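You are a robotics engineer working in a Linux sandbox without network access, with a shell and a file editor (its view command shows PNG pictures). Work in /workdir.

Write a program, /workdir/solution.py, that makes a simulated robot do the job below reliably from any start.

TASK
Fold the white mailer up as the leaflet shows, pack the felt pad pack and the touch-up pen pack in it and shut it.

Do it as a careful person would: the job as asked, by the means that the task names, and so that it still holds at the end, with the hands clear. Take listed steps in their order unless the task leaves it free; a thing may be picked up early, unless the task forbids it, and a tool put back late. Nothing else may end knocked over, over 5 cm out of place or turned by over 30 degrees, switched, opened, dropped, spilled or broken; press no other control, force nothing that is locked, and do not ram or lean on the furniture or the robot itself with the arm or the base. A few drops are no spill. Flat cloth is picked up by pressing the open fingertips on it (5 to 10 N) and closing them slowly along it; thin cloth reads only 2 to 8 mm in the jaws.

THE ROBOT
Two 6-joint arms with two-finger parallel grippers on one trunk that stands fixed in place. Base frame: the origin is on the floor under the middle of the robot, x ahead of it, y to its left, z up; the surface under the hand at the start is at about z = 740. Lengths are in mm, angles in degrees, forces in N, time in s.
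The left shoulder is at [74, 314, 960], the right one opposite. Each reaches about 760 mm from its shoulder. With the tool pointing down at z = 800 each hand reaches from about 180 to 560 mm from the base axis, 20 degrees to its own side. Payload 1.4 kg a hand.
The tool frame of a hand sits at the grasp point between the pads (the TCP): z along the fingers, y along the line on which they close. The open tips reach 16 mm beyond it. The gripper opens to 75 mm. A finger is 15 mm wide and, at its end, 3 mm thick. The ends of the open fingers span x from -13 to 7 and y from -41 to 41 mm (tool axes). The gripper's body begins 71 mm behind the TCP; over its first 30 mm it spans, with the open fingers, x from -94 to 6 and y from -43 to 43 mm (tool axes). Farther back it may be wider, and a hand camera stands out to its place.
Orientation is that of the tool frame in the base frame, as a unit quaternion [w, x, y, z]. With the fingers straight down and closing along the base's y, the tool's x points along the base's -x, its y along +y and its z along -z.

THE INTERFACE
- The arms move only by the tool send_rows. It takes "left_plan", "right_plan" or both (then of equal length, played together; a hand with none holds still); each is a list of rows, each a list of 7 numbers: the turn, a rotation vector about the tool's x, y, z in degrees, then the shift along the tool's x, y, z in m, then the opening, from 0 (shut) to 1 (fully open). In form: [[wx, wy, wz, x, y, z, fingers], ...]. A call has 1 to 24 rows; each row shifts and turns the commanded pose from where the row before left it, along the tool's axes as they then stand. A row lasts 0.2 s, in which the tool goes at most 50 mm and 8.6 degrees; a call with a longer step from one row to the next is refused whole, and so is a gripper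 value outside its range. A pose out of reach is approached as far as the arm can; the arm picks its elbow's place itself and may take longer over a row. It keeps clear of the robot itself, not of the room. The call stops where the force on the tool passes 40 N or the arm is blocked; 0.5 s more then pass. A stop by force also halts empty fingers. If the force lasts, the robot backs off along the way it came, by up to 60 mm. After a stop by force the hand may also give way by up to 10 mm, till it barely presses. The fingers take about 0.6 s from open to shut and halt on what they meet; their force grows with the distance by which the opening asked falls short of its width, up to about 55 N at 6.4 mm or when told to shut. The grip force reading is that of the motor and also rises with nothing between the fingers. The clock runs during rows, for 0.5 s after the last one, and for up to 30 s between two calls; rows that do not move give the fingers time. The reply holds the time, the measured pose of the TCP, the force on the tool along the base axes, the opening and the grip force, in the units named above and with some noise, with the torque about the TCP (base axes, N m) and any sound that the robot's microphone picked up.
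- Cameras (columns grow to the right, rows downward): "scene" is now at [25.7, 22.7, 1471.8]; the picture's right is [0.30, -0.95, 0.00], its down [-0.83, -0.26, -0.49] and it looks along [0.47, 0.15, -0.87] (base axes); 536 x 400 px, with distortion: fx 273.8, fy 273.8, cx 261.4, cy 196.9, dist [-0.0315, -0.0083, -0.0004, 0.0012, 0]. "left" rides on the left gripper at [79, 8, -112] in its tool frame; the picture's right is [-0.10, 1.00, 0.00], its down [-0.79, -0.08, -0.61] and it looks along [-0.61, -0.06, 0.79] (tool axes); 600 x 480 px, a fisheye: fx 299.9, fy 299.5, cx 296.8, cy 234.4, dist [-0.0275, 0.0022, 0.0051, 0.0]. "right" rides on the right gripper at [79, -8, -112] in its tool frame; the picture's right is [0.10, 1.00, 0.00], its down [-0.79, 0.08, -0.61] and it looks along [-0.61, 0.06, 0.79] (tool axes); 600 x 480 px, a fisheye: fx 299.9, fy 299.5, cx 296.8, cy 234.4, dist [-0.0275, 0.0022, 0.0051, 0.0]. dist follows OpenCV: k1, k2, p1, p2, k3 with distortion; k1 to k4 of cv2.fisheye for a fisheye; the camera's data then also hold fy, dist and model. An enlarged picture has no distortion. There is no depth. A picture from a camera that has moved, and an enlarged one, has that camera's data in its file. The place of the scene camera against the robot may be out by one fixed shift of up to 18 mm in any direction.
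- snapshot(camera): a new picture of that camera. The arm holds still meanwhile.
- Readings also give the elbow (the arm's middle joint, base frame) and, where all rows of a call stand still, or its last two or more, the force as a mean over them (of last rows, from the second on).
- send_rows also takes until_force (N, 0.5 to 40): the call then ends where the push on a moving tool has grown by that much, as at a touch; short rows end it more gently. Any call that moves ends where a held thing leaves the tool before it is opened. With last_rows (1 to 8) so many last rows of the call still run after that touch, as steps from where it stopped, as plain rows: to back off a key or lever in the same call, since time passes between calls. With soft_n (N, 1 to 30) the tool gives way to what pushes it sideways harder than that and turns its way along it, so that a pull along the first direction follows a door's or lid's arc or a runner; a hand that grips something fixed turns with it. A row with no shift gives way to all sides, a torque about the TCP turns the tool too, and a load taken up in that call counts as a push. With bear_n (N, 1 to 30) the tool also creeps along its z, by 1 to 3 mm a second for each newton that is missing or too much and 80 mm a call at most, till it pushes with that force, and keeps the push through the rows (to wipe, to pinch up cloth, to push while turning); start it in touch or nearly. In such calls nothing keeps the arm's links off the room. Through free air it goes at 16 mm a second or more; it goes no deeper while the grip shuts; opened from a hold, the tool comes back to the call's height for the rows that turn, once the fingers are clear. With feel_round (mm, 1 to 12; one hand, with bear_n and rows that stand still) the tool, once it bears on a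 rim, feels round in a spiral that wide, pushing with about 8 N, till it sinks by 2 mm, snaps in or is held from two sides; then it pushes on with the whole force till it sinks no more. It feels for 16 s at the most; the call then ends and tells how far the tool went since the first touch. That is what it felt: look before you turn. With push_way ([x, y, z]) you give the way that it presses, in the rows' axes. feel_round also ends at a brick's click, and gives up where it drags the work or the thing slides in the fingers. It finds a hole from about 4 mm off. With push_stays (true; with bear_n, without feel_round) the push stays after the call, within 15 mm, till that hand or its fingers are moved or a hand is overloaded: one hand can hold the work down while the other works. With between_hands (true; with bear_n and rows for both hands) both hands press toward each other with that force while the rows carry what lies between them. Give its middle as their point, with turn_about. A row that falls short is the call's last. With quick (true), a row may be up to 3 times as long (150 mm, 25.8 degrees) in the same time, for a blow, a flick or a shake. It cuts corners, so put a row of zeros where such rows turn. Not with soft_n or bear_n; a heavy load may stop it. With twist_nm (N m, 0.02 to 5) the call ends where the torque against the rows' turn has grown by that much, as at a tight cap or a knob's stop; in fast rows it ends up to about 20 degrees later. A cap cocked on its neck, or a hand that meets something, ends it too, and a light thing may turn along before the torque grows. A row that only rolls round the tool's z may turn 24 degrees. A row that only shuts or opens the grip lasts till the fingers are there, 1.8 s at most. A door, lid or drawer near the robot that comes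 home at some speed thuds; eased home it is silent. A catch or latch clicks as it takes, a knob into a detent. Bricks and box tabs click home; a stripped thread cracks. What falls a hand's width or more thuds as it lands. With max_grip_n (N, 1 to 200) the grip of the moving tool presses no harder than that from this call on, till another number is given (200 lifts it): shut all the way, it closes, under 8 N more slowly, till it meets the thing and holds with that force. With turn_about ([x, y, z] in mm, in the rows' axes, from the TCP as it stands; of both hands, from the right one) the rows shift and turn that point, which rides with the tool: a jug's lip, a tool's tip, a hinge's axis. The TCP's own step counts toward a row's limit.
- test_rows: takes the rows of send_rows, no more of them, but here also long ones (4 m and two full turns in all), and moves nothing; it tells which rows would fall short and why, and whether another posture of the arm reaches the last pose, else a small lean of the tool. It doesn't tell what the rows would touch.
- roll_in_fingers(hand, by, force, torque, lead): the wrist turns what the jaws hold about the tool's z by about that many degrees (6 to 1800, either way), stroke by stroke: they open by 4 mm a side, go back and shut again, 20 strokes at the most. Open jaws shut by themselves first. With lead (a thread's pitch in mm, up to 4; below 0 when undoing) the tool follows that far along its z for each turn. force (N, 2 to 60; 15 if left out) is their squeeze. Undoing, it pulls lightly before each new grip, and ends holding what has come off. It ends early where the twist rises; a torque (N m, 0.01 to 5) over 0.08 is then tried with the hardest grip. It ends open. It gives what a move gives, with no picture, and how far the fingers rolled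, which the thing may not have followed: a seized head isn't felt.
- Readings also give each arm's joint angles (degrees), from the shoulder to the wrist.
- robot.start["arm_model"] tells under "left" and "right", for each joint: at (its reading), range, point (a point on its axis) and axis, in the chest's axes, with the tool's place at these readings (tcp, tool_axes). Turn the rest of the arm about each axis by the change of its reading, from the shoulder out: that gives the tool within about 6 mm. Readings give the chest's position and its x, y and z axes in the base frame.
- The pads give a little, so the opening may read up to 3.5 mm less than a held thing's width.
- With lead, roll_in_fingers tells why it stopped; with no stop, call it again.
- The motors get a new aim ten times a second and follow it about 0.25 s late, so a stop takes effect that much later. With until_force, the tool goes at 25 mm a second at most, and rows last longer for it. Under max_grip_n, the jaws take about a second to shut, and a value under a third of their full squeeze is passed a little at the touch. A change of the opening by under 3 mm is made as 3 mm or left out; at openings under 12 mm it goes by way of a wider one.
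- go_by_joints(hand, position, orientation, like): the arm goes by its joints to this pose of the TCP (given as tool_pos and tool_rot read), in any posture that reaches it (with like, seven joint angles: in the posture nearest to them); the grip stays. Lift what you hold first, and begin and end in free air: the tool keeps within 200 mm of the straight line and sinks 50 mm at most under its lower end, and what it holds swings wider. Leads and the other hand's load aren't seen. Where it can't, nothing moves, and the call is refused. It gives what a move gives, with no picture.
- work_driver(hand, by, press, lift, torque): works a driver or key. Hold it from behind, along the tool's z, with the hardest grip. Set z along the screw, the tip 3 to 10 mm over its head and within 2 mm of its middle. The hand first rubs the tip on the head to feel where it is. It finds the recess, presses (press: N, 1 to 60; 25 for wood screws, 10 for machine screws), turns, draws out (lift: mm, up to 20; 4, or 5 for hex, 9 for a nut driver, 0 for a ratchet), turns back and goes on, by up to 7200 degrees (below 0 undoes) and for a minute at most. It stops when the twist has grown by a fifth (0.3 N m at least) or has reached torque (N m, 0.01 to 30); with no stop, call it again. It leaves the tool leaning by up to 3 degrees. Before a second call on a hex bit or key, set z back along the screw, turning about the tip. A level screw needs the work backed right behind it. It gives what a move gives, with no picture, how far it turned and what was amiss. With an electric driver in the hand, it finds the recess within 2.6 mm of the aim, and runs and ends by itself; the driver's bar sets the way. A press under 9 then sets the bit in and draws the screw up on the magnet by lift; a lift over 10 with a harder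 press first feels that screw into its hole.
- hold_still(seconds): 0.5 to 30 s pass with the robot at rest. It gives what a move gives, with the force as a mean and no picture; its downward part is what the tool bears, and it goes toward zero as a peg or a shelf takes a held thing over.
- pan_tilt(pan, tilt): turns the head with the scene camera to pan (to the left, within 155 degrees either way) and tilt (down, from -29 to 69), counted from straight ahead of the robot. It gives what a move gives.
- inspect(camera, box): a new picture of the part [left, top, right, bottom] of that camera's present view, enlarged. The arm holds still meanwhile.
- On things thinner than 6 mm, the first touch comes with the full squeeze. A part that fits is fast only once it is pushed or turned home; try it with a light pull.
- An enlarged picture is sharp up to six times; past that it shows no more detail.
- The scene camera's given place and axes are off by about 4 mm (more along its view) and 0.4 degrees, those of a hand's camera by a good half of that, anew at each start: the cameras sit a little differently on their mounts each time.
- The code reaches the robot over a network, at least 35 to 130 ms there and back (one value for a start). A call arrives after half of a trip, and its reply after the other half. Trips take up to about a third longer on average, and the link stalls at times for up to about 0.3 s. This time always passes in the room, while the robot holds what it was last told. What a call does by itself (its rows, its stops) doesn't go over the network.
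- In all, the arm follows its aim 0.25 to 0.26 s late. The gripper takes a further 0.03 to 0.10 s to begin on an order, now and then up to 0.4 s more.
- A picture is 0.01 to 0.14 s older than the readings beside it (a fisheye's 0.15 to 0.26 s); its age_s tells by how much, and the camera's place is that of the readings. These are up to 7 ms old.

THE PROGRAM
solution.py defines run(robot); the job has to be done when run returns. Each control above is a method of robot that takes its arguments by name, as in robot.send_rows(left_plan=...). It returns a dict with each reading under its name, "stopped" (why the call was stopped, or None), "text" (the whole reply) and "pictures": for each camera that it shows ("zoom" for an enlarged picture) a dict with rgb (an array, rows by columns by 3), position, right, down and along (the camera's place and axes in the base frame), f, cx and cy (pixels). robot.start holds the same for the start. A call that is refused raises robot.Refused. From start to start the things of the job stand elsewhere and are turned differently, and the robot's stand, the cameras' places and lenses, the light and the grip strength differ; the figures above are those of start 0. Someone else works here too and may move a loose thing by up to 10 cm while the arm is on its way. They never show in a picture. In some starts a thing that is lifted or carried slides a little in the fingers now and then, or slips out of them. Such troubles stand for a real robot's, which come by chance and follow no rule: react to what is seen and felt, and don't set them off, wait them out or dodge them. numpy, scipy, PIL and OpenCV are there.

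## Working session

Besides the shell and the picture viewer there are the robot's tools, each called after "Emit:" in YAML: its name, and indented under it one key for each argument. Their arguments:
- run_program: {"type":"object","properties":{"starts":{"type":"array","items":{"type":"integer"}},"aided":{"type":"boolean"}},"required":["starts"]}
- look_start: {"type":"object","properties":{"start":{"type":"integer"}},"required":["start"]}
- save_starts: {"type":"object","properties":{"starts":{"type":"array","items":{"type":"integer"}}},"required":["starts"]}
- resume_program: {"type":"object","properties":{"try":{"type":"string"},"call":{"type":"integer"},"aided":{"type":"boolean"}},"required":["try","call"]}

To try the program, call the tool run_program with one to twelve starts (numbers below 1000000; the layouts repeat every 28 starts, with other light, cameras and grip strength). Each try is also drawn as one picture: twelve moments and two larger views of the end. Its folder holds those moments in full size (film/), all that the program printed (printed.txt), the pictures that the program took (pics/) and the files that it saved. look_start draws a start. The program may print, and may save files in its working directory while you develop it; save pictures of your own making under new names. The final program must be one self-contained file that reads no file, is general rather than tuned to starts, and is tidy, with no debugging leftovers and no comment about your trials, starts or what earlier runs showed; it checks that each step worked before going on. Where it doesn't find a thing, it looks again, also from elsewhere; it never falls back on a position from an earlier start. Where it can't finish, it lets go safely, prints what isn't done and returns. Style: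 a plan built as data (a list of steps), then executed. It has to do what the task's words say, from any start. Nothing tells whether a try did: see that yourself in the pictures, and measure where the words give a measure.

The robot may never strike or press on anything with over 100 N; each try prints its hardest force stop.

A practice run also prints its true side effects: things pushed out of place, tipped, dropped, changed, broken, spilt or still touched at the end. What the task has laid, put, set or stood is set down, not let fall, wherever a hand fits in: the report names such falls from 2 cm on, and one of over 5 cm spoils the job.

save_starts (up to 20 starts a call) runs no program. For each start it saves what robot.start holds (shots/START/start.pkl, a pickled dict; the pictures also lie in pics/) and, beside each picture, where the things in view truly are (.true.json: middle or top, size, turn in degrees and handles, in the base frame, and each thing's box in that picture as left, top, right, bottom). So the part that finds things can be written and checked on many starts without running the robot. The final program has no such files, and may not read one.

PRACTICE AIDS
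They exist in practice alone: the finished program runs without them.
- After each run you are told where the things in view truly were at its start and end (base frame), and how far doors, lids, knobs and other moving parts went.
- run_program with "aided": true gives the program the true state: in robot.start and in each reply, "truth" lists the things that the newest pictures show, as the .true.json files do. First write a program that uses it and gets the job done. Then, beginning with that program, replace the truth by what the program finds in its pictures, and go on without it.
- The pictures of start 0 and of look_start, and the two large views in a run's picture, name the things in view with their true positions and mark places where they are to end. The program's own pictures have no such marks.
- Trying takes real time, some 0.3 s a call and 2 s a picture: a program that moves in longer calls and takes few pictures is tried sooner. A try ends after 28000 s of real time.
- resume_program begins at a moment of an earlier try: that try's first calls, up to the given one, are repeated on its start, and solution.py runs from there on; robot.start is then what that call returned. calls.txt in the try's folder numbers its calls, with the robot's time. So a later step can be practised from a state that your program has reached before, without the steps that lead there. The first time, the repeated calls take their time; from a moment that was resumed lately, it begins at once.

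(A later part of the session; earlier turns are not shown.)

```bash
cd /workdir; cat fin/ops.py
```

```text
# ---------------------------------------------------------------- folding and packing
MIRROR = np.diag([1., -1, 1, 1])
BACK_CREASE = np.array([51.5, 0, 0])
# Where the fingertips set a pack down: x, y, z, how far from its middle they hold it, and their lean away from the lid.
BERTHS = {'felt pad pack': (17, 43, 16, 20, 16), 'pen pack': (-16, 20, 22, 24, 9)}
# The folds of a side whose tab has clicked home.
LOCKED = {'outer': 90, 'top': 81, 'inner': 98, 'front ear': 90, 'back ear': 90}
# Where the fingertips hold the card down: x, y, their azimuth, dip and roll, and their opening.
HOLDS = {'back wall': (103, -10, (-88, 46, 0), 0), 'rear of floor': (22, 52, (-88, 46, 0), 0),
         'side of floor': (-5, 76, (-81, 42, 15), 0), 'flap': (0, 165, (-90, 46, 0), 70),
         'tray': (-5, 24, (-60, 52, 0), 0)}
# At these angles of an ear: the azimuth, dip and roll that keep the hand off the wing and the walls.
EAR_TURNS = {'front': ([-30, 30, 90, 150, 176], [-60, -70, -80, -99, -102], [48, 48, 48, 37, 34.5], [0, 0, 0, -3, -12]),
             'back': ([-35, 60, 90, 120, 176], [-42, -70, -70, -70, -52], [32, 32, 32, 28, 24], [-92] * 5)}


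def swung(panel, deg, point):
    """Where a point of the flat blank gets to when this panel's crease is folded."""
    return at(hinge(*PANELS[panel][1:3], deg), point)


class Job(Bench):
    """Poses and forces are written for the left hand, in the mailer's frame; the right hand mirrors them."""

    def __init__(self, robot):
        super().__init__(robot)
        self.holds = {self.left: None, self.right: None}
        self.folds, self.loose, self.locked, self.packed = dict.fromkeys(PANELS, 0.), {}, set(), set()

    # ---- how the mailer stands
    def slack(self):
        """The creases that may give a little while others are worked on."""
        folds = self.folds
        walls = [wall for wall in ('front', 'back') if folds[wall] > 20 and len(self.locked) < 2]
        flaps = [f'{side} {wall} ear' for side in HANDS for wall in walls]
        if folds['back'] > 42:
            flaps += ['left wing', 'right wing', 'lid']
        tuck = ['tuck'] if folds['tuck'] > 30 or 'lid' in self.holds.values() else []
        return walls + [name for name in flaps if folds[name] < 60] + tuck

    def look(self, **loose):
        """See where the mailer lies and how far its creases are folded."""
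        self.box, self.folds = self.eyes.mailer(self.box, self.folds, self.slack(), loose or self.loose)
        self.locked = {side for side in self.locked if self.folds[side + ' outer'] > 82}
        for side in self.locked:
            self.folds.update({f'{side} {name}': angle for name, angle in LOCKED.items()})
        if len(self.locked) == 2:
            self.folds.update(front=89.5, back=89.5)

    def see_packs(self):
        view = self.eyes.zoom(at(self.box, CUBE * [150, 230, 120]))
        self.packed = {name for name in PACKS if shows_in_tray(view, self.box, name)}
        self.log(str(self.packed))

    def frame(self, panel, folds=()):
        """A panel's pose in the mailer's frame, with these folds in place of the ones seen."""
        return panel_poses(np.eye(4), {**self.folds, **dict(folds)})[panel]

    def flap_height(self, side):
        return at(self.frame(side + ' inner'), [0, 213 if side == 'left' else -213, 0])[2]

    def is_shut(self):
        """Whether the lid lies level, with the tuck inside the front wall."""
        return self.folds['lid'] >= 86 and at(self.frame('tuck'), [240, 0, 0])[0] > -54

    # ---- moving about the mailer and holding it
    def way(self, arm, point, R, spot=END, push=(0, 0, 0), grip=None):
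        """The waypoint at which this spot of the hand lies at this point."""
        M = MIRROR if arm.side < 0 else np.eye(4)
        return self.box @ M @ tips_at(point, R, spot) @ M, grip, list((self.box @ M)[:3, :3] @ push)

    def sweep(self, arm, way, start, end, force, most, stride=18):
        """Push a panel round its crease, never far ahead of it, and the harder the more the fingertip lags."""
        angles = np.arange(start - 10, end + 20, 2.)
        tips = np.array([at(way(a)[0], END) for a in angles])
        reached, tired = start, 0
        while reached < end - 3 and tired < 3:
            aim = min(reached + stride, end + 4)
            self.go(arm, (way(aim)[0], way(aim - 10, force=force)[2]), speed=7, rest=1)
            before, reached = reached, angles[np.linalg.norm(tips - at(arm.now, END), axis=1).argmin()]
            tired += force >= most and reached < before + 4
            force = np.clip(force + np.clip(.13 * (aim - reached), -1, 2), 1, most)

    def stand_by(self, arm):
        return self.way(arm, [-60, 230, 130], tool(-60, 55))

    def leave(self, arm, opening=None, rise=12):
        """Let go, draw the hand back along its fingers and take it to the side of the mailer."""
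        self.go(arm, [0, 0, 0], opening, speed=14)
        T = raised(arm.goal, rise)
        _, y, z = at(inv(self.box) @ T, END)
        back = np.clip(min((105 - z) / -T[2, 2], 240 - y * arm.side), 0, 130)
        self.go(arm, T, T @ pose([0, 0, -back]), speed=14)
        self.go(arm, self.stand_by(arm), speed=25)
        self.rig.anchor(arm)
        self.holds[arm] = None

    def leave_holds(self):
        for arm in self.holds:
            if self.holds[arm]:
                self.leave(arm)

    def recover(self):
        """After a mishap, set down what is in the hands and take both off whatever they touch."""
        for arm in self.holds:
            if arm in self.taken and arm.width > 15:
                self.put_back(arm)
            elif self.box is not None and np.linalg.norm(at(arm.now, END) - self.box[:3, 3]) < 270:
                self.leave(arm, 30 if arm.grip < arm.width - 1.5 else None)
            self.holds[arm] = None
        if self.calibrations > 1:
            self.look()

    def press(self, arm, name):
        """Hold the card down with the fingertips, and see where it then lies."""
        other = self.other(arm)
        for each in (arm, other) if name == 'tray' else (arm,):
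            if self.holds[each]:
                self.leave(each)
        x, y, angles, opening = HOLDS[name]
        R = tool(*angles)
        T, _, push = self.way(arm, [x, y, CARD / 2], R, lowest(R, opening), (0, 0, -24))
        self.holds[arm] = name
        self.go(arm, (raised(T, 25) @ pose([0, 0, -100]), opening), raised(T, 25))
        self.go(arm, T, push, speed=8, rest=1)
        self.log('held')
        if name != 'back wall':
            self.folds['floor'] = 0
        if self.holds[other]:
            self.leave(other)
        self.look()

    def hold(self, arm, name):
        """Hold the mailer down. If it has been pushed off its place, draw it back under the fingertips."""
        if self.holds[arm] != name:
            self.press(arm, name)
        for _ in range(3):
            off = gap(self.box, self.place)[0]
            if name == 'flap' or np.linalg.norm(off) < 14:
                return
            push = list(arm.push)
            self.go(arm, [0, 0, -8], (pose(off) @ arm.goal, list(2.5 * unit(off) - 8 * Z)), speed=5, rest=2)
            moved = (at(arm.now, END) - at(arm.goal, END)) * (X + Y)
            self.go(arm, (pose(moved) @ arm.goal, [0, 0, -8]), push, rest=1)
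            self.box = pose(off + moved) @ self.box
            self.log('drawn')
            self.look()

    def hold_wall(self, arm):
        """Pinch the front wall."""
        def wall(y, z, opening, force=0.):
            return self.way(arm, [-51.5, y, z], tool(-90, 31), (6, 0, TIP), (0, 0, -force), opening)
        if self.holds[self.other(arm)]:
            self.let_go(self.other(arm))
            self.look()
        if self.holds[arm] != 'front wall':
            self.holds[arm] = 'front wall'
            self.go(arm, wall(150, 120, 24), wall(90, 85, 24), wall(52, 46, 24), speed=14)
            self.go(arm, wall(52, 46, 0), wall(52, 46, 0, 3), rest=3, max_grip_n=40)
            self.log('hold')
            self.look()

    def hold_lid(self, arm):
        """Pinch the upright lid just over its crease."""
        def lid(y, height, opening, force=0., azimuth=-90, dip=26):
            F = self.frame('lid')
            R = F[:3, :3] @ rot(Y, 90) @ tool(azimuth, dip)
            return self.way(arm, at(F, [109.5 + height, y, 0]), R, (6, 0, TIP), (0, 0, -force), opening)
        if self.holds[arm] != 'lid':
            self.travel({each: self.way(each, [-20, 200, 150], tool(-80, 45))[0] for each in self.holds})
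            self.holds[arm] = 'lid'
            self.go(arm, self.way(arm, [-10, 175, 125], tool(-80, 38)), lid(150, 56, 50, azimuth=-83, dip=32),
                    lid(110, 40, 50, azimuth=-86, dip=29), lid(64, 22, 44), speed=16)
            self.go(arm, lid(64, 22, 0), lid(64, 22, 0, 4), rest=3, max_grip_n=45)
            self.log('hold')
            self.look()

    def let_go(self, arm):
        """Open the fingers that pinch the lid or the front wall, and draw them back."""
        opening, back, swing = (44, 85, 6 * arm.side) if self.holds[arm] == 'lid' else (24, 70, 0)
        self.holds[arm] = None
        self.go(arm, [0, 0, 0], opening, speed=14)
        self.go(arm, slid(arm.goal @ pose([0, 0, -back]), [0, 0, swing]), speed=14)

    # ---- the front and the back wall
    def tilt_floor(self, arm):
        """Push the front edge toward the back crease till it rises: the floor stays a little tilted."""
        R = rot(Y, -6 - 2 * self.tries) @ tool(-90, 62)
        spot = lowest(R, OPENING)

        def tip(x, z, push=(0, 0, 0)):
            return self.way(arm, [x, 45, z], R, spot, push, OPENING)

        def edge(a, force, radius=160.5):
            x, _, z = at(hinge(BACK_CREASE, Y, a), [51.5 - radius, 0, -1.4])
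            return tip(x, z, rot(Y, a) @ [force, 0, min(1, a / 10)])
        self.go(arm, tip(-120, 70), tip(-119, 9), rest=2)
        self.sight(arm)
        self.press(self.other(arm), 'back wall')
        self.go(arm, tip(-113, -1.4), [0, 0, -7], speed=4, rest=1)
        self.go(arm, tip(-109, -1.4, (12, 0, -7)), speed=1, rest=1)
        self.log('pushed', arm)
        for a in (0, 1, 2, 4):
            self.go(arm, edge(a, 8.5), speed=7, rest=1)
        self.log('edge', arm)
        self.go(arm, *[edge(a, 8.5) for a in (6, 10, 16, 22, 27)], speed=7)
        self.log('V', True)
        self.go(arm, edge(20, 6), edge(12, 6), edge(9, 0, 172), speed=7)
        self.log('off', True)

    def front_way(self, arm, a, radius=46, force=0., lean=None, opening=40):
        """The front fingertip on the outside of the front wall, when that stands at this angle."""
        lean = np.interp(a, [95, 125], [25, 5]) if lean is None else lean
        return self.way(arm, swung('front', a, [-51.5 - radius, 62, -1.5]), rot(Y, -lean) @ tool(-90, 62),
                        (6, -opening / 2, TIP), rot(Y, a) @ [0, 0, force], opening)

    def raise_front(self, arm):
        """Tilt the floor about the back crease, pinch the front wall and keep it up while the floor goes down."""
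        def ramp(tilt, radius, opening=56, z=0):
            point = at(hinge(BACK_CREASE, Y, tilt), [51.5 - radius, 55, z - 1.5])
            return self.way(arm, point, rot(Y, -30) @ tool(-90, 62), (6, -opening / 2, TIP), grip=opening)

        def pinch(a, tilt, force=0.):
            point = at(hinge(BACK_CREASE, Y, tilt), [-51.5, 55, 0]) + rot(Y, a) @ [-36, 0, 0]
            return self.way(arm, point, rot(Y, a - 90) @ tool(-90, 62), (6, 0, TIP), (0, 0, -force), 0)
        self.travel({each: self.stand_by(each)[0] for each in self.holds})
        if self.folds['back'] + self.folds['floor'] < 8:
            self.tilt_floor(arm)
        else:
            self.press(self.other(arm), 'back wall')
            self.go(arm, ramp(7, 190, z=90))
        self.go(arm, ramp(7, 176), ramp(2, 170), ramp(2.2, 154), speed=6)
        self.log('in')
        self.go(arm, *[ramp(a, *along(a, [5, 30, 58], [151, 148, 139], [56, 44, 16])) for a in (*range(5, 54, 8), 58)],
                speed=8, rest=2)
        self.go(arm, pinch(59, 59), speed=4, rest=4)
        self.log('pinch', True)
        self.go(arm, *[pinch(a, a) for a in (70, 80, 88)], speed=8, rest=10)
        self.log('V', True)
        self.go(arm, pinch(75, 75), pinch(60, 60), pinch(60, 48), speed=9)
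        self.leave(self.other(arm))
        self.go(arm, *[pinch(60, tilt, 2) for tilt in range(40, -1, -10)], speed=9, rest=1)
        self.go(arm, *[pinch(a, 0, 3) for a in (70, 80, 90, 100, 106)], speed=6, rest=1)
        self.log('up', True)
        self.press(self.other(arm), 'rear of floor')
        self.go(arm, self.front_way(arm, 100, 40, lean=-10, opening=20),
                *[self.front_way(arm, a) for a in range(90, 39, -10)], speed=8)
        self.leave(arm)

    def push_front(self, arm):
        """Card springs back, so a wall is first laid almost onto the floor and kept there a while."""
        front = functools.partial(self.front_way, arm)
        self.hold(self.other(arm), 'rear of floor')
        start, end = self.folds['front'] - 14, 152
        self.go(arm, front(start + 15, 125), front(start, 80), front(start))
        self.go(arm, *[front(a, force=np.interp(a, [start, 100, 136, end], [0, 3, 3.5, 7]))
                       for a in np.linspace(start, end, 12)], speed=6, rest=3)
        self.log('front', True)
        self.rig.dwell(30)
        self.log('front')
        self.go(arm, *map(front, np.linspace(end, 60, 10)), speed=8)
        self.leave(arm)

    def push_back(self, arm, hold, end):
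        """The same for the back wall, with the fingers laid behind the lid."""
        def peg(a, force=0., y=None):
            y = y or np.interp(a, [35, 70], [98, 68])
            radius = np.interp(a, [60, 100, 140], [110, 105, 48])
            azimuth, dip, below = along(a, [10, 90, 165], [-65, -85, -75], [24, 24, 35],
                                        [9 + (122 - min(y, 98)) * .8, 8, 8])
            R = tool(azimuth + max(y - 98, 0) / 5, dip, -90)
            return self.way(arm, swung('back', a, [51.5 + radius, y, -below]), R, END, rot(Y, -a) @ [0, 0, force], 0)
        self.hold(self.other(arm), hold)
        start = max(self.folds['back'] - 14, 18)
        self.go(arm, self.way(arm, [30, 200, 110], tool(-75, 45, -45), grip=0), raised(peg(start + 20, y=185)[0], 10),
                peg(start, y=160))
        self.go(arm, peg(start), speed=12)
        self.log('under')
        self.go(arm, *[peg(a, 1.5) for a in np.linspace(start, end, 14)], speed=11, rest=2)
        self.log('back', True)
        if end > 140:
            self.go(arm, peg(end, 6), rest=2)
        self.rig.dwell(30 if end > 140 else 10)
        self.log('back')
        self.go(arm, *map(peg, np.linspace(end, .4 * end - 2, 10)), speed=12)
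        self.leave(arm, rise=0)

    def spread_wing(self, arm):
        """A wing that leans in would catch the side flap, so pinch it and twist it back."""
        def wing(a, opening=0):
            point = at(self.frame('left wing', {'left wing': a}), [176, 117, 0])
            return self.way(arm, point, rot(Z, a) @ tool(-90, 54), grip=opening)
        self.hold(self.other(arm), 'flap' if self.holds[self.other(arm)] == 'flap' else 'tray')
        start = self.folds[arm.name + ' wing']
        self.go(arm, (wing(start)[0] @ pose([0, 0, -65]), 44))
        self.go(arm, wing(start, 44), wing(start), speed=12, rest=2, max_grip_n=30)
        self.go(arm, *map(wing, np.linspace(start, -17 - 6 * self.tries, 5)), speed=5, rest=5)
        self.log('spread', True)
        self.go(arm, wing(0), speed=5)
        self.leave(arm, 44)

    # ---- the ears
    def fold_ear(self, arm, wall):
        """Lay an ear against the inside of its wall, from where it springs back to square."""
        end = 1 if wall == 'back' else -1

        def ear(a, radius=37., force=0.):
            x, y, _ = swung(wall, self.folds[wall], swung(f'left {wall} ear', a, [end * 67.5, 89.5 + radius, -7]))
            R = tool(*along(a, *EAR_TURNS[wall]))
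            return self.way(arm, [x, y, 16], R, END, rot(Z, end * a) @ [-end * force, 0, 0], 0)
        self.hold(self.other(arm), 'tray')
        start = self.folds[f'{arm.name} {wall} ear'] - 20
        self.go(arm, (ear(start, 70)[0] @ pose([0, 0, -80]), 0))
        self.go(arm, ear(start, 70), ear(start), speed=10, rest=1)
        self.log('at')
        self.go(arm, *[ear(a, force=1.5 + self.tries) for a in np.linspace(start, 180, 11)], speed=8, rest=3)
        self.log('ear', True)
        self.rig.dwell(1 + 10 * self.tries)
        self.go(arm, *map(ear, range(160, 59, -20)), speed=10)
        self.log('off')
        self.leave(arm)

    def square_wall(self, arm, wall):
        """Pinch an ear and press it down onto the floor, which stands its wall upright."""
        end, dip, follow = (1, 41, 1) if wall == 'back' else (-1, 66, -.5)

        def ear(a, opening=0, force=0., short=0.):
            F = self.frame(f'left {wall} ear', {wall: a, f'left {wall} ear': 96})
            R = rot(Y, follow * (93 - a)) @ tool(0, dip)
            return self.way(arm, at(F, [end * 84, 119, 0]) - short * R[:, 2], R, END, (0, 0, -force), opening)
        self.leave_holds()
        start, above = self.folds[wall], self.way(arm, [-60, 150, 130], tool(-25, 58))[0]
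        self.go(arm, (above, 34), ear(start, 34, short=65))
        self.go(arm, ear(start, 34), ear(start), speed=10, rest=3, max_grip_n=25)
        self.log('pinched', True)
        self.go(arm, *[ear(a, force=5) for a in np.linspace(start, 93, 4)], ear(93, force=11 + 3 * self.tries),
                speed=4, rest=4)
        self.log('pressed', True)
        self.rig.dwell(3 + 10 * self.tries)
        self.go(arm, ear(90), ear(90, 30), ear(90, 30, short=65), speed=10)
        self.go(arm, above, self.stand_by(arm), max_grip_n=200)

    # ---- the side walls
    def flap_way(self, arm, y, z, lean, opening=0, finger=0, force=(0, 0), x=-8):
        """finger: 1 for the outer fingertip, -1 for the inner one, 0 for the middle between them."""
        spot = (6, finger * opening / 2, TIP)
        return self.way(arm, [x, y, z], rot(X, -lean) @ tool(0, 64), spot, (0, *force), opening)

    def lift_flap(self, arm):
        """Push a side flap's edge toward its creases and carry it up, so that it stays off the table."""
        tips = functools.partial(self.flap_way, arm)

        def edge(y, z, force=(0, 0)):
            return tips(y, z, (18, 10, 26)[self.tries % 3], OPENING, 1, force, -25)

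        def bent(a, force=9.5):
            _, y, z = rot(X, a) @ [0, 61, -1.4]
            return edge(152 + y, z, (rot(X, .85 * a) @ [0, -force, 0])[1:])
        self.hold(self.other(arm), 'tray')
        self.go(arm, tips(215, 120, 20), edge(228, 50))
        self.go(arm, edge(222, 10), rest=1)
        self.go(arm, edge(218, -1.4), edge(218, -1.4, (0, -6)), speed=4, rest=2)
        self.go(arm, edge(213, -1.4, (-10, -6)), speed=2, rest=3)
        self.go(arm, edge(213, -1.4, (-10, -16)), rest=2)
        self.log('touch', arm)
        self.go(arm, edge(213, -1.4, (-9.5, -1)), rest=2)
        for a in (0, 4, 8, 12):
            self.go(arm, bent(a), speed=5, rest=1)
        self.log('edge', arm)
        self.go(arm, *map(bent, (18, 24, 30)), speed=5, rest=6)
        self.go(arm, *map(bent, range(36, 67, 6)), edge(165, 54, (-5, -2)), speed=5, rest=3)
        self.log('lifted', arm)
        self.go(arm, bent(60, 0), bent(48, 0), edge(225, 50), speed=6)
        self.go(arm, edge(262, 62), tips(262, 62, 30), speed=14)

    def roll_flap(self, arm):
        """Push the outer wall up and keep it there with the outer finger while the inner one curls the flap down
        inside. Then pinch both walls, rock the inner one upright and press its tab into the slot."""
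        tips = functools.partial(self.flap_way, arm)

        def peg(a):
            radius, inward = along(a, [6, 30, 50], [161, 153, 140], [3, 1.5, 0])
            _, y, z = swung('left outer', a, [0, radius, 0])
            return tips(y, z, 58, force=(rot(X, a) @ [0, -inward, 2])[1:])
        self.hold(self.other(arm), 'tray')
        self.go(arm, tips(245, 45, 30), tips(228, 9, 58), tips(185, 5, 58), speed=12)
        self.go(arm, tips(163, 3, 58, force=(-4, -1.5)), speed=6, rest=2)
        self.log('under')
        self.go(arm, *map(peg, (8, 14, 20, 26)), speed=4, rest=1)
        self.log('26')
        self.go(arm, *map(peg, range(31, 88, 8)), speed=7, rest=2)
        self.log('up', True)
        self.go(arm, tips(102, 46, 58, 16, 1, (-2, 0)), tips(98, 46, 56, 28, 1, (-2, 0)),
                tips(97, 46, 48, 48, 1, (-2, 0)), speed=4, rest=1)
        self.log('open', True)
        self.go(arm, tips(55, 72, 28, 51, -1, (-1.5, -2)), tips(53, 59, 14, 52, -1, (0, -3)), speed=5, rest=1)
        self.log('over', True)
        self.go(arm, tips(53, 46, 10, 48, -1, (0, -3)), tips(58, 32, 6, 39, -1, (0, -2)),
                tips(68, 22, 3, 27, -1, (0, -1)), speed=4, rest=1)
        self.log('down', True)
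        self.go(arm, tips(86, 22, 0), rest=2, max_grip_n=25)
        self.log('pinch')
        for lean, pull in ((12, 4), (18, 6), (24, 8), (24, 10)):
            if arm.width > 15.5 or lean > 12:
                self.go(arm, tips(88, 25, lean, force=(0, pull)), rest=2)
                self.log('rock')
            self.go(arm, tips(89, 24, 0, force=(0, pull)), rest=3)
            self.log('pull')
            if arm.width < 12:
                break
        self.rig.heard.clear()
        for lean, force, grip in ((0, 16, 25), (0, 24, 25), (-8, 20, 45), (-14, 24, 45), (0, 28, 45), (-20, 28, 45)):
            self.go(arm, tips(88, 22, lean, force=(0, -force)), rest=3, max_grip_n=grip)
            self.log('push')
            if 'click' in self.rig.heard:
                self.locked.add(arm.name)
                break
        self.go(arm, [0, 0, 0])
        self.go(arm, tips(89, 20, 0, 30), tips(89, 85, 0, 30), speed=10, rest=1)
        self.leave(arm)

    # ---- the packs
    def pack_in(self, name, arm):
        """Set a pack on the floor of the tray, clear of where the wings and the tuck will come down."""
        (x, y, z, offset, lean), width = BERTHS[name], PACKS[name][1]

        def over(x, y, z, lean=lean, opening=0):
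            return self.way(arm, [x, y, z], rot(Y, -lean) @ tool(-90, 70), (0, -opening / 2, TIP))[0]

        def ways(pack):
            for grasp in grasps(pack, 70, offset):
                end = beside[:3, 3] * (X + Y) + grasp[:3, 3] * Z
                for extra in (0, -360 * arm.side):
                    yield carried(grasp, end, gap(grasp, beside)[1][2] + extra, 9)
        beside = over(-15, 215, 22, 0)
        self.leave_holds()
        self.clear_view()
        if self.tries:
            self.see_packs()
        if name in self.packed:
            return
        way = self.take(arm, name, ways)
        self.carry(arm, name, *[raised(T, 18) for T in way])
        self.carry(arm, name, over(-15, 215, 86, 4), over(-12, y + 10, 86, 6), over(x / 2 - 8, y, 58, lean / 2 + 3),
                   over(x - 3, y, 38))
        self.log('in')
        self.carry(arm, name, over(x - 2, y, z + 9), over(x, y, z), speed=4)
        self.log('set', True)
        self.set_grip(arm, width + 7)
        if name == 'felt pad pack':
            # The pack has tipped flat: the front fingertip slides it to the back wall, to make room for the other.
            self.go(arm, *[(over(x, y - offset, 12, 19, opening), opening)
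                           for x, opening in ((-9, 50), (10, 35), (2, 35))], speed=5)
            self.log('shove', True)
        self.go(arm, over(x - lean / 4, y, 42), speed=8, max_grip_n=200)
        self.go(arm, over(-12, y, 70, 8), over(-15, y + 40, 100, 6), over(-30, 215, 120, 0), speed=10)
        self.look()
        self.see_packs()

    # ---- the lid
    def fold_tuck(self, arm):
        """Push the tuck over, almost onto the lid, while the other hand holds that."""
        def tuck(a, radius=None, force=0., y=15):
            F = self.frame('tuck', {'tuck': a})
            point = at(F, [208.4 + (radius or np.interp(a, [90, 150], [45, 39])), y, -6])
            R = tool(*along(a, [-20, 40, 90, 160], [-78, -80, -80, -68], [34, 38, 48, 50]))
            return self.way(arm, point, R, END, F[:3, 2] * force, 0)
        self.hold_lid(self.other(arm))
        start = self.folds['tuck'] - 8
        self.go(arm, self.way(arm, [20, 150, 195], tool(-76, 34), grip=0), tuck(start - 18, y=95), tuck(start - 18))
        self.go(arm, tuck(start, force=1), speed=7)
        self.sweep(arm, tuck, start, 165, 4, 10)
        self.log('tuck', True)
        if self.tries:
            self.rig.dwell(10 * self.tries)
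        self.go(arm, *map(tuck, range(140, 59, -20)), tuck(50, 60), speed=10)

    def fold_wing(self, arm):
        """Lay a wing against the inside of the lid, from where it springs back to square."""
        def wing(a, radius=36, force=0.):
            F = self.frame('left wing', {'left wing': a})
            R = tool(*along(a, [0, 170], [-76, -45], [28, 24], [0, 40]))
            return self.way(arm, at(F, [149.5, 81 + radius, -7]), R, END, F[:3, 2] * force, 0)
        (self.hold_lid if arm is self.right else self.hold_wall)(self.other(arm))
        start = self.folds[arm.name + ' wing'] - 22
        self.go(arm, self.way(arm, [15, 175, 145], tool(-76, 38), grip=0), wing(start, 75), wing(start))
        self.sweep(arm, wing, start, 178, 2, 7, 26)
        self.rig.dwell(5 + 15 * self.tries)
        self.log('wing')
        self.go(arm, *[wing(a, force=1) for a in range(160, 99, -20)], wing(80), speed=6)
        self.log('back')
        self.go(arm, wing(60), wing(60, 80), speed=8)

    def wedge(self, arm, lid, tuck, slack, force, lift=0.):
        """The front fingertip on the tuck, and the rear finger behind the corner between tuck and lid."""
        radius, lean = along(lid, [0, 17, 30, 70], [40, 40, 38, 22], [6, 22, 25, 25])
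        F, R = self.frame('lid', {'lid': lid}), rot(Y, -lean)
        front = at(self.frame('tuck', {'lid': lid, 'tuck': tuck}), [208.4 + radius, 20, -1.5])
        to_corner = (at(F, [209.9, 20, -1.5]) - front) @ R[:, 0]
        to_lid = (at(inv(F), front)[2] + 1.5) / -(F[:3, 2] @ R[:, 0])
        opening = min(max(to_corner, to_lid) + slack, OPENING)
        return self.way(arm, front + lift * R[:, 2], R @ tool(-90, np.interp(tuck, [60, 100], [48, 56])),
                        (6, -opening / 2, TIP), (0, 0, -force), opening)

    def tuck_in(self, arm):
        """Bring the lid down with its corner wedged between the fingers, so the tuck stays bent till it is inside."""
        holder = self.other(arm)
        if self.folds['lid'] < 15:
            self.hold_wall(holder)
        lid, tuck = self.folds['lid'], self.folds['tuck']
        self.go(arm, self.way(arm, [-10, 140, 175], tool(-80, 42)),
                self.way(arm, [25 - lid, 110, 190], tool(-90, 42), grip=52))
        self.go(arm, self.wedge(arm, lid, tuck - 10, 12, 0, 14), rest=1)
        self.go(arm, *[self.wedge(arm, lid, a, *along(a, [85, 115], [12, 2], [1, 2]))
                       for a in np.linspace(tuck - 10, 115, 5)], speed=5, rest=1)
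        self.log('wedge')
        aim = lid
        for _ in range(7):
            aims = np.linspace(aim, min(aim + 22, 73), 4)[1:]
            self.go(arm, *[self.wedge(arm, a, 115, 1, 2.5) for a in aims], speed=6, rest=1)
            self.log('lid %d' % aims[-1])
            if self.holds[holder] and aims[-1] > 15:
                self.let_go(holder)
            self.look(lid=range(int(lid) - 12, int(aims[-1]) + 14, 3), tuck=range(95, 141, 9))
            lid = self.folds['lid']
            aim = min(aims[-1], lid + 4)
            if aims[-1] > 72 and lid > 60:
                return
            if np.linalg.norm(gap(self.box, self.place)[0]) > 60:
                break
        raise Trouble('the lid does not follow the fingers')

    def shut_lid(self, arm):
        """Press the lid home with the rear fingertip, which stays where it lay in the wedge."""
        def top(lid, force, lean=5., lift=0.):
            point = at(self.frame('lid', {'lid': lid}), [109.5 + radius, 20, -1.5]) + lift * Z
            return self.way(arm, point, rot(Y, -lean) @ tool(-90, 58), (6, 30, TIP), (0, 0, -force), 60)

        def from_crease():
            return at(inv(self.box @ self.frame('lid')) @ arm.now, [6, arm.side * arm.width / 2, TIP])[0] - 109.5
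        lid, radius = self.folds['lid'], 72
        if lid < 64:
            self.tuck_in(arm)
            lid, radius = self.folds['lid'], np.clip(from_crease(), 55, 80)
        else:
            self.go(arm, self.way(arm, [-30, 120, 140], tool(-85, 50), grip=60), top(lid, 0, lift=25))
        self.go(arm, top(lid + 3, 3, 15), speed=4, rest=2)
        self.log('open u=%d' % radius)
        self.look(lid=range(55, 93, 3), tuck=range(70, 121, 10))
        radius = np.clip(from_crease(), 50, 85)
        self.go(arm, top(max(lid, 82), 3, 10), top(90, 4), speed=4, rest=2)
        self.log('down', True)
        self.go(arm, top(90, min(26 + 4 * self.tries, 36)), rest=4)
        self.log('press')
        self.go(arm, top(90, 0), top(90, 0, lift=12), speed=4)
        self.log('ease')
        for each in (arm, self.other(arm)):
            self.leave(each)
```

```bash
cd /workdir; cat fin/push.py; cat fin/geo.py
```

```text
# ---------------------------------------------------------------- pushing the flat blank about
# The middle of the blank's weight, and how far that spreads. Places in the table's plane are complex numbers.
HUB, GYRATION = 38., 130.
OUTLINE = EDGE_POINT[::6] @ [1, 1j, 0] - HUB
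# Places on the cut edges with room for a fingertip, and the way in which it pushes there.
RIMS, PUSHES = np.array([(x - HUB + side * y * 1j, u + side * v * 1j) for side in (1, -1) for x, y, u, v in (
    (47.5, 185, -1, 0), (-47.5, 185, 1, 0), (30, 213, 0, -1), (-25, 213, 0, -1), (-77, 136.6, 0, -1),
    (77, 136.6, 0, -1), (-109.4, 72, 1, 0), (-109.4, 30, 1, 0), (169, 130.3, 0, -1), (193, 106, -.94, -.33),
    (144, 124, .55, -.83), (228, 77, 0, -1), (259.8, 35, -1, 0))]).T
GRID = np.stack(np.broadcast_arrays(*np.ogrid[0:900:5, -600:600:5], TABLE), -1)


def off_leaflet(leaflet, points):
    """The least distance of these points from the leaflet, which leans back from its near left corner."""
    x, y, z = np.moveaxis(np.asarray(points), -1, 0)
    if leaflet is None:
        return np.full(x.shape[:-1], np.inf)
    ahead, beside = leaflet[0] + .5 * (z - TABLE) - x, y - leaflet[1]
    return np.where((ahead > 0) & (beside > 0), np.hypot(ahead, beside), np.maximum(ahead, beside)).min(-1)


def cells(places):
    """The indices of these places in GRID."""
    return np.clip(places.real / 5 + .5, 0, 179).astype(int), np.clip(places.imag / 5 + 120.5, 0, 239).astype(int)


def in_plane(blank):
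    """Where the blank's hub is, and its turn."""
    return at(blank, HUB * X) @ [1, 1j, 0], blank[:3, 0] @ [1, 1j, 0]


def two_finger_moves():
    """For two places on the edge, the slides and turns that pushes there bring about without any friction."""
    twists = unit(np.c_[PUSHES.real, PUSHES.imag, (RIMS.conj() * PUSHES).imag / GYRATION])
    for i, j in itertools.permutations(range(len(RIMS)), 2):
        line = (RIMS[j] - RIMS[i]) / abs(RIMS[j] - RIMS[i])
        jammed = min((line / PUSHES[i]).real, -(line / PUSHES[j]).real) > .65 or twists[i] @ twists[j] < -.8
        for share in () if jammed else (.08, .25, .42, .58, .75, .92):
            yield (i, j), unit(share * twists[i] + (1 - share) * twists[j])


class Pusher:
    """Plans strokes in which a flat-lying fingertip of each hand pushes the blank by its edges."""
    STEP, STEPS = 8., 18

    def __init__(self, arms, edge, leaflet, packs):
        self.arms, self.edge, self.leaflet = arms, edge, leaflet
        self.pairs, twists = map(np.array, zip(*two_finger_moves()))
        self.turns = np.exp(1j * np.outer(twists[:, 2] * self.STEP / GYRATION, np.arange(self.STEPS + 1)))
        slides = (twists @ [self.STEP, self.STEP * 1j, 0])[:, None] * (self.turns[:, 1:] + self.turns[:, :-1]) / 2
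        self.hubs = np.c_[np.zeros(len(slides)), slides.cumsum(1)]
        self.used = np.zeros((len(RIMS),) * 2)
        self.tools = {arm: np.array([tool(-azimuth * arm.side, 33, -90 * arm.side) for azimuth in (40, 60, 80, 100)])
                      for arm in arms}
        self.charts = {arm: np.array([self.chart(arm, R) for R in self.tools[arm]]) for arm in arms}
        packs = [(np.abs(at(inv(T), GRID)[..., :2]) - PACKS[name][:2] / 2).max(-1) for name, T in packs.items()]
        self.free = np.min([off_leaflet(leaflet, GRID[..., None, :]), *packs, GRID[..., 0] - 65], axis=0)

    def chart(self, arm, R):
        """Where on the table the fingertip can lie in this orientation."""
        hand = GRID[..., None, :] + (np.r_[HAND, WRIST_MOTOR] - END) @ R.T
        x, y, _ = np.moveaxis(GRID + R @ [-44, 0, -182] - arm.points[0], -1, 0)
        reach, swing = np.hypot(x, y), arm.side * wrap(np.degrees(np.arctan2(R[1, 2], R[0, 2]) - np.arctan2(y, x)))
        return ((reach > 250) & (reach < np.interp(swing, [-120, -60, -20], [455, 530, 555])) & (swing > -120)
                & (swing < 25) & (GRID[..., 0] > self.edge + 8) & (hand[..., 0].min(-1) > 168)
                & (off_leaflet(self.leaflet, hand) > 20))

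    def room(self, hubs, turns):
        """How far the blank in these poses is from the leaflet, the packs, the robot and the table's edge."""
        outlines = np.asarray(hubs)[..., None] + np.multiply.outer(turns, OUTLINE)
        return np.minimum(self.free[cells(outlines)].min(-1), np.real(hubs) - self.edge - 60)

    def follow(self, arm, hubs, turns, rims):
        """For each route of the blank: the hand's best orientation, its fingertip's places, and which it can take.
        The first place is where the fingertip is set down."""
        ways, tools = turns * PUSHES[rims, None], self.tools[arm]
        slant = ways / np.exp(1j * np.arctan2(tools[:, 1, 2], tools[:, 0, 2]))[:, None, None]
        tips = hubs + turns * RIMS[rims, None] - ways * (6 * np.abs(slant.imag) + .5 * slant.real)
        tips = np.concatenate([(tips - 12 * ways)[..., :1], tips], -1)
        free = self.charts[arm][(np.arange(len(tools))[:, None, None], *cells(tips))]
        free[..., 1:] &= slant.real > -.2
        best = free.cumprod(-1).sum(-1).argmax(0), np.arange(len(rims))
        return tools[best[0]], tips[best], free[best]

    def strokes(self, hub, yaw, enough):
        """The moves that can be made from this pose: their pairs of places, the blank's poses along them,
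        how many steps each can have, and each hand's orientation and places."""
        left, right = (self.follow(arm, hub, np.array([[yaw]]), np.arange(len(RIMS)))[2].all(1) for arm in self.arms)
        usable = left[self.pairs[:, 0]] & right[self.pairs[:, 1]]
        pairs, hubs, turns = self.pairs[usable], hub + yaw * self.hubs[usable], yaw * self.turns[usable]
        hands = left, right = [self.follow(arm, hubs, turns, rims) for arm, rims in zip(self.arms, pairs.T)]
        free = left[2] & right[2] & (left[1].imag > right[1].imag + 50)
        free[:, 1:] &= self.room(hubs, turns) > enough
        return pairs, hubs, turns, free.cumprod(1).sum(1) - 2, hands

    def plan(self, blank, goal, margin):
        """Each hand's poses for the first of the fewest strokes that lead the blank to the goal.
        Places at which the fingers have pushed before count as dearer, so a stroke that fails is not repeated."""
        start, (goal_hub, goal_turn) = in_plane(blank), in_plane(goal)
        enough = min(margin, self.room(*start) - 3, self.room(goal_hub, goal_turn) - 3)
        queue, seen, best, count = [(0, 0, 0, start, None)], set(), (np.inf, None), itertools.count(1)
        for _ in range(400):
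            if not queue or best[0] <= 6:
                break
            _, _, cost, here, first = heapq.heappop(queue)
            pairs, hubs, turns, steps, hands = self.strokes(*here, enough)
            moves, lengths = np.nonzero(np.arange(self.STEPS) < steps[:, None])
            hubs, turns = hubs[moves, lengths + 1] - goal_hub, turns[moves, lengths + 1]
            offs = np.c_[hubs.real, hubs.imag, np.angle(turns / goal_turn) * GYRATION]
            rests = np.linalg.norm(offs * [1, 1, 1.3], axis=1)
            costs = cost + 1 + lengths / 30 + (0 if first else .6 * self.used[tuple(pairs[moves].T)])
            order = np.argsort(costs + rests / 40)
            bins = (offs / 14).round() @ [1, 1e3, 1e6]
            for k in order[np.sort(np.unique(bins[order], return_index=True)[1])]:
                stroke = first or (pairs[moves[k]], hands, moves[k], lengths[k] + 3)
                if rests[k] < best[0] > 6:
                    best = rests[k], stroke
                if bins[k] not in seen:
                    seen.add(bins[k])
                    there = hubs[k] + goal_hub, turns[k]
                    heapq.heappush(queue, (costs[k] + rests[k] / 40, next(count), costs[k], there, stroke))
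        if best[1] is None:
            raise Trouble('the mailer lies out of reach')
        pair, hands, move, length = best[1]
        self.used[tuple(pair)] += 1
        return {arm: [tips_at([tip.real, tip.imag, FLOOR + 1], tools[move]) for tip in tips[move, :length]]
                for arm, (tools, tips, _) in zip(self.arms, hands)}
"""Fold the white mailer as its leaflet shows, pack the felt pad pack and the pen pack in it and shut it.

PLAN, at the end of this file, lists the steps. Each is checked in the head camera's picture and done again if need be.
Lengths are in mm, angles in degrees and forces in N. A pose is a 4 x 4 matrix.
"""
import collections
import contextlib
import functools
import heapq
import itertools
import re

import cv2
import numpy as np
from scipy.ndimage import map_coordinates
from scipy.optimize import least_squares
from scipy.spatial.transform import Rotation

HANDS = ('left', 'right')
X, Y, Z = np.eye(3)
DOWN = np.diag([-1., 1., -1.])


# ---------------------------------------------------------------- geometry
def rot(axis, deg):
    axis = np.asarray(axis, float)
    return turn(axis / np.linalg.norm(axis) * deg)


def turn(vec):
    """Rotation matrix of a rotation vector in degrees."""
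    return cv2.Rodrigues(np.radians(np.asarray(vec, float)))[0]


def turn_of(R):
    return np.degrees(Rotation.from_matrix(R).as_rotvec())


def pose(p=(0, 0, 0), R=None):
    T = np.eye(4)
    T[:3, 3] = p
    if R is not None:
        T[:3, :3] = R
    return T


def inv(T):
    return pose(-T[:3, :3].T @ T[:3, 3], T[:3, :3].T)


def at(T, P):
    """Where the points P of a body lie when it stands at pose T."""
    return np.asarray(P, float) @ T[:3, :3].T + T[:3, 3]


def hinge(point, axis, deg):
    R = rot(axis, deg)
    return pose(point - R @ point, R)


def unit(v):
    v = np.asarray(v, float)
    return v / (np.linalg.norm(v, axis=-1, keepdims=True) + 1e-12)


def wrap(deg):
    return (deg + 180) % 360 - 180


def along(t, keys, *values):
    """Each list of values, interpolated at t."""
    return [np.interp(t, keys, v) for v in values]


def gap(A, B):
    """Shift (mm) and turn (degrees), in base axes, that lead from pose A to pose B."""
    return B[:3, 3] - A[:3, 3], turn_of(B[:3, :3] @ A[:3, :3].T)


def raised(T, height):
    return pose([0, 0, height]) @ T


def blend(A, B, t):
    d, w = gap(A, B)
    return pose(A[:3, 3] + d * t, turn(w * t) @ A[:3, :3])


def nudge(T, v):
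    """Pose T shifted by v[:3] and turned about its own origin by v[3:], in base axes."""
    return pose(T[:3, 3] + v[:3], turn(v[3:]) @ T[:3, :3])


def tool(azimuth, dip, roll=0):
    """Fingers pointing along an azimuth, dipped below level; at roll 0 the camera is underneath."""
    return rot([0, 0, 1], azimuth) @ rot([0, 1, 0], dip - 90) @ DOWN @ rot([0, 0, 1], roll)


# ---------------------------------------------------------------- the mailer
# Its frame lies in the middle of the floor panel: x toward the lid, y to the left, z up.
CARD = 3.0


def mailer_panels():
    """name: (parent, point on the crease, crease axis, outline of the flat panel)"""
    def both(half):
        return half + [(x, -y) for x, y in half[::-1]]
    ear = [(54.5, 89.5), (54.5, 133), (58, 136.6), (91.5, 136.6), (106, 111.5), (107.2, 89.5)]
    wing = [(112, 81), (113.3, 90), (116.5, 98), (122.8, 107), (135, 118), (153.5, 130.3), (184.5, 130.3),
            (202, 81)]
    inner = [(48.7, 158), (46, 212.9), (9.5, 212.9), (8, 215.7)]
    panels = {
        'floor': ('table', (51.5, 0), (0, 1), both([(-51.5, 93), (51.5, 93)])),
        'front': ('floor', (-51.5, 0), (0, 1), both([(-98.4, 0), (-99.9, 5.5), (-103.9, 9.5), (-109.4, 11),
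                                                     (-109.4, 90.1), (-51.5, 90.1)])[:-1]),
        'back': ('table', (51.5, 0), (0, -1), both([(51.5, 90.1), (109.5, 90.1)])),
        'lid': ('back', (109.5, 0), (0, -1), both([(109.5, 82.4), (208.4, 82.4)])),
        'tuck': ('lid', (208.4, 0), (0, -1), both([(208.4, 77.1), (238, 77.1), (246, 75.5), (253.5, 71),
                                                   (258.2, 63.5), (259.8, 55)])),
    }
    for side, s in (('left ', 1), ('right ', -1)):
        for name, parent, y, outline in (
                ('front ear', 'front', 89.5, [(-x, y) for x, y in ear]),
                ('back ear', 'back', 89.5, ear),
                ('wing', 'lid', 81, wing),
                ('outer', 'floor', 93, [(-53, 93), (-53, 151), (53, 151), (53, 93)]),
                ('top', side + 'outer', 151, [(-49, 151), (-48.7, 158), (48.7, 158), (49, 151)]),
                ('inner', side + 'top', 158, inner + [(-x, y) for x, y in inner[::-1]])):
            panels[side + name] = (parent, (0, s * y), (s, 0), [(u, s * v) for u, v in outline])
    out = {}
    for name, (parent, point, axis, outline) in panels.items():
        outline = np.array(outline, float)
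        if cv2.contourArea(outline.astype('f4'), True) < 0:
            outline = outline[::-1]
        out[name] = (parent, np.array([*point, 0.]), np.array([*axis, 0.]), outline)
    return out


PANELS = mailer_panels()


def panel_poses(T, folds):
    """Pose of each panel's flat coordinates, for the mailer's pose T and the folds in degrees."""
    poses = {}
    for name, (parent, point, axis, _) in PANELS.items():
        poses[name] = poses.get(parent, T) @ hinge(point, axis, folds.get(name, 0))
    return poses


def edge_samples(step=4.0):
    """Points along the cut edges: (panel, place in the flat blank, outward normal)."""
    samples = []
    loops = [(name, p[3]) for name, p in PANELS.items()]
    loops += [('floor', np.array([(-10.8, y - 2.2), (-10.8, y + 2.2), (10.8, y + 2.2), (10.8, y - 2.2)]))
              for y in (-86.2, 86.2)]
    for k, (name, loop) in enumerate(loops):
        for a, b in zip(loop, np.roll(loop, -1, 0)):
            length = np.linalg.norm(b - a)
            if length < 4:
                continue
            normal = np.array([b[1] - a[1], a[0] - b[0]]) / length
            n = max(1, round(length / step))
            for t in (np.arange(n) + .5) / n:
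                p = a + (b - a) * t
                joined = k < len(PANELS) and any(
                    cv2.pointPolygonTest(other[3].astype('f4'), tuple(p + normal * .7), False) >= 0
                    for other in PANELS.values())
                if not joined:
                    samples.append((list(PANELS).index(name), (*p, 0), (*normal, 0)))
    return [np.array(column) for column in zip(*samples)]


EDGE_PANEL, EDGE_POINT, EDGE_NORMAL = edge_samples()


# ---------------------------------------------------------------- cameras
def camera_pose(pic):
    return pose(pic['position'], Rotation.from_matrix(np.c_[pic['right'], pic['down'], pic['along']]).as_matrix())


def project(pic, C, P):
    """Pixels of base points P in a picture whose camera stands at pose C."""
    x, y, z = np.moveaxis(at(inv(C), P), -1, 0)
    if pic.get('model') == 'fisheye':
        r = np.hypot(x, y) + 1e-9
        t = np.arctan2(r, z)
        k = pic['dist']
        g = t * (1 + k[0] * t ** 2 + k[1] * t ** 4 + k[2] * t ** 6 + k[3] * t ** 8) / r
        x, y = x * g, y * g
    else:
        z = np.maximum(z, 1)
        x, y = x / z, y / z
        if 'dist' in pic:
            k1, k2, p1, p2, k3 = pic['dist']
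            r2 = np.minimum(x * x + y * y, 2.5)
            g = 1 + k1 * r2 + k2 * r2 ** 2 + k3 * r2 ** 3
            x, y = x * g + 2 * p1 * x * y + p2 * (r2 + 2 * x * x), y * g + p1 * (r2 + 2 * y * y) + 2 * p2 * x * y
    return np.stack([x * pic['f'] + pic['cx'], y * pic.get('fy', pic['f']) + pic['cy']], -1)


def rays(pic, C, uv):
    """Unit directions, in base axes, of the pixels uv."""
    uv = np.asarray(uv, float).reshape(-1, 1, 2)
    K = np.array([[pic['f'], 0, pic['cx']], [0, pic.get('fy', pic['f']), pic['cy']], [0, 0, 1]])
    undo = cv2.fisheye.undistortPoints if pic.get('model') == 'fisheye' else cv2.undistortPoints
    xy = undo(uv, K, np.array(pic.get('dist', [0.] * 5), float))[:, 0]
    return unit(np.c_[xy, np.ones(len(xy))]) @ C[:3, :3].T


def on_level(pic, C, uv, z):
    """The points at height z that the pixels uv show."""
    d = rays(pic, C, uv)
    return C[:3, 3] + d * ((z - C[2, 3]) / d[:, 2:])


def sample(image, uv):
    return map_coordinates(image, [uv[..., 1], uv[..., 0]], order=1, mode='nearest')
```

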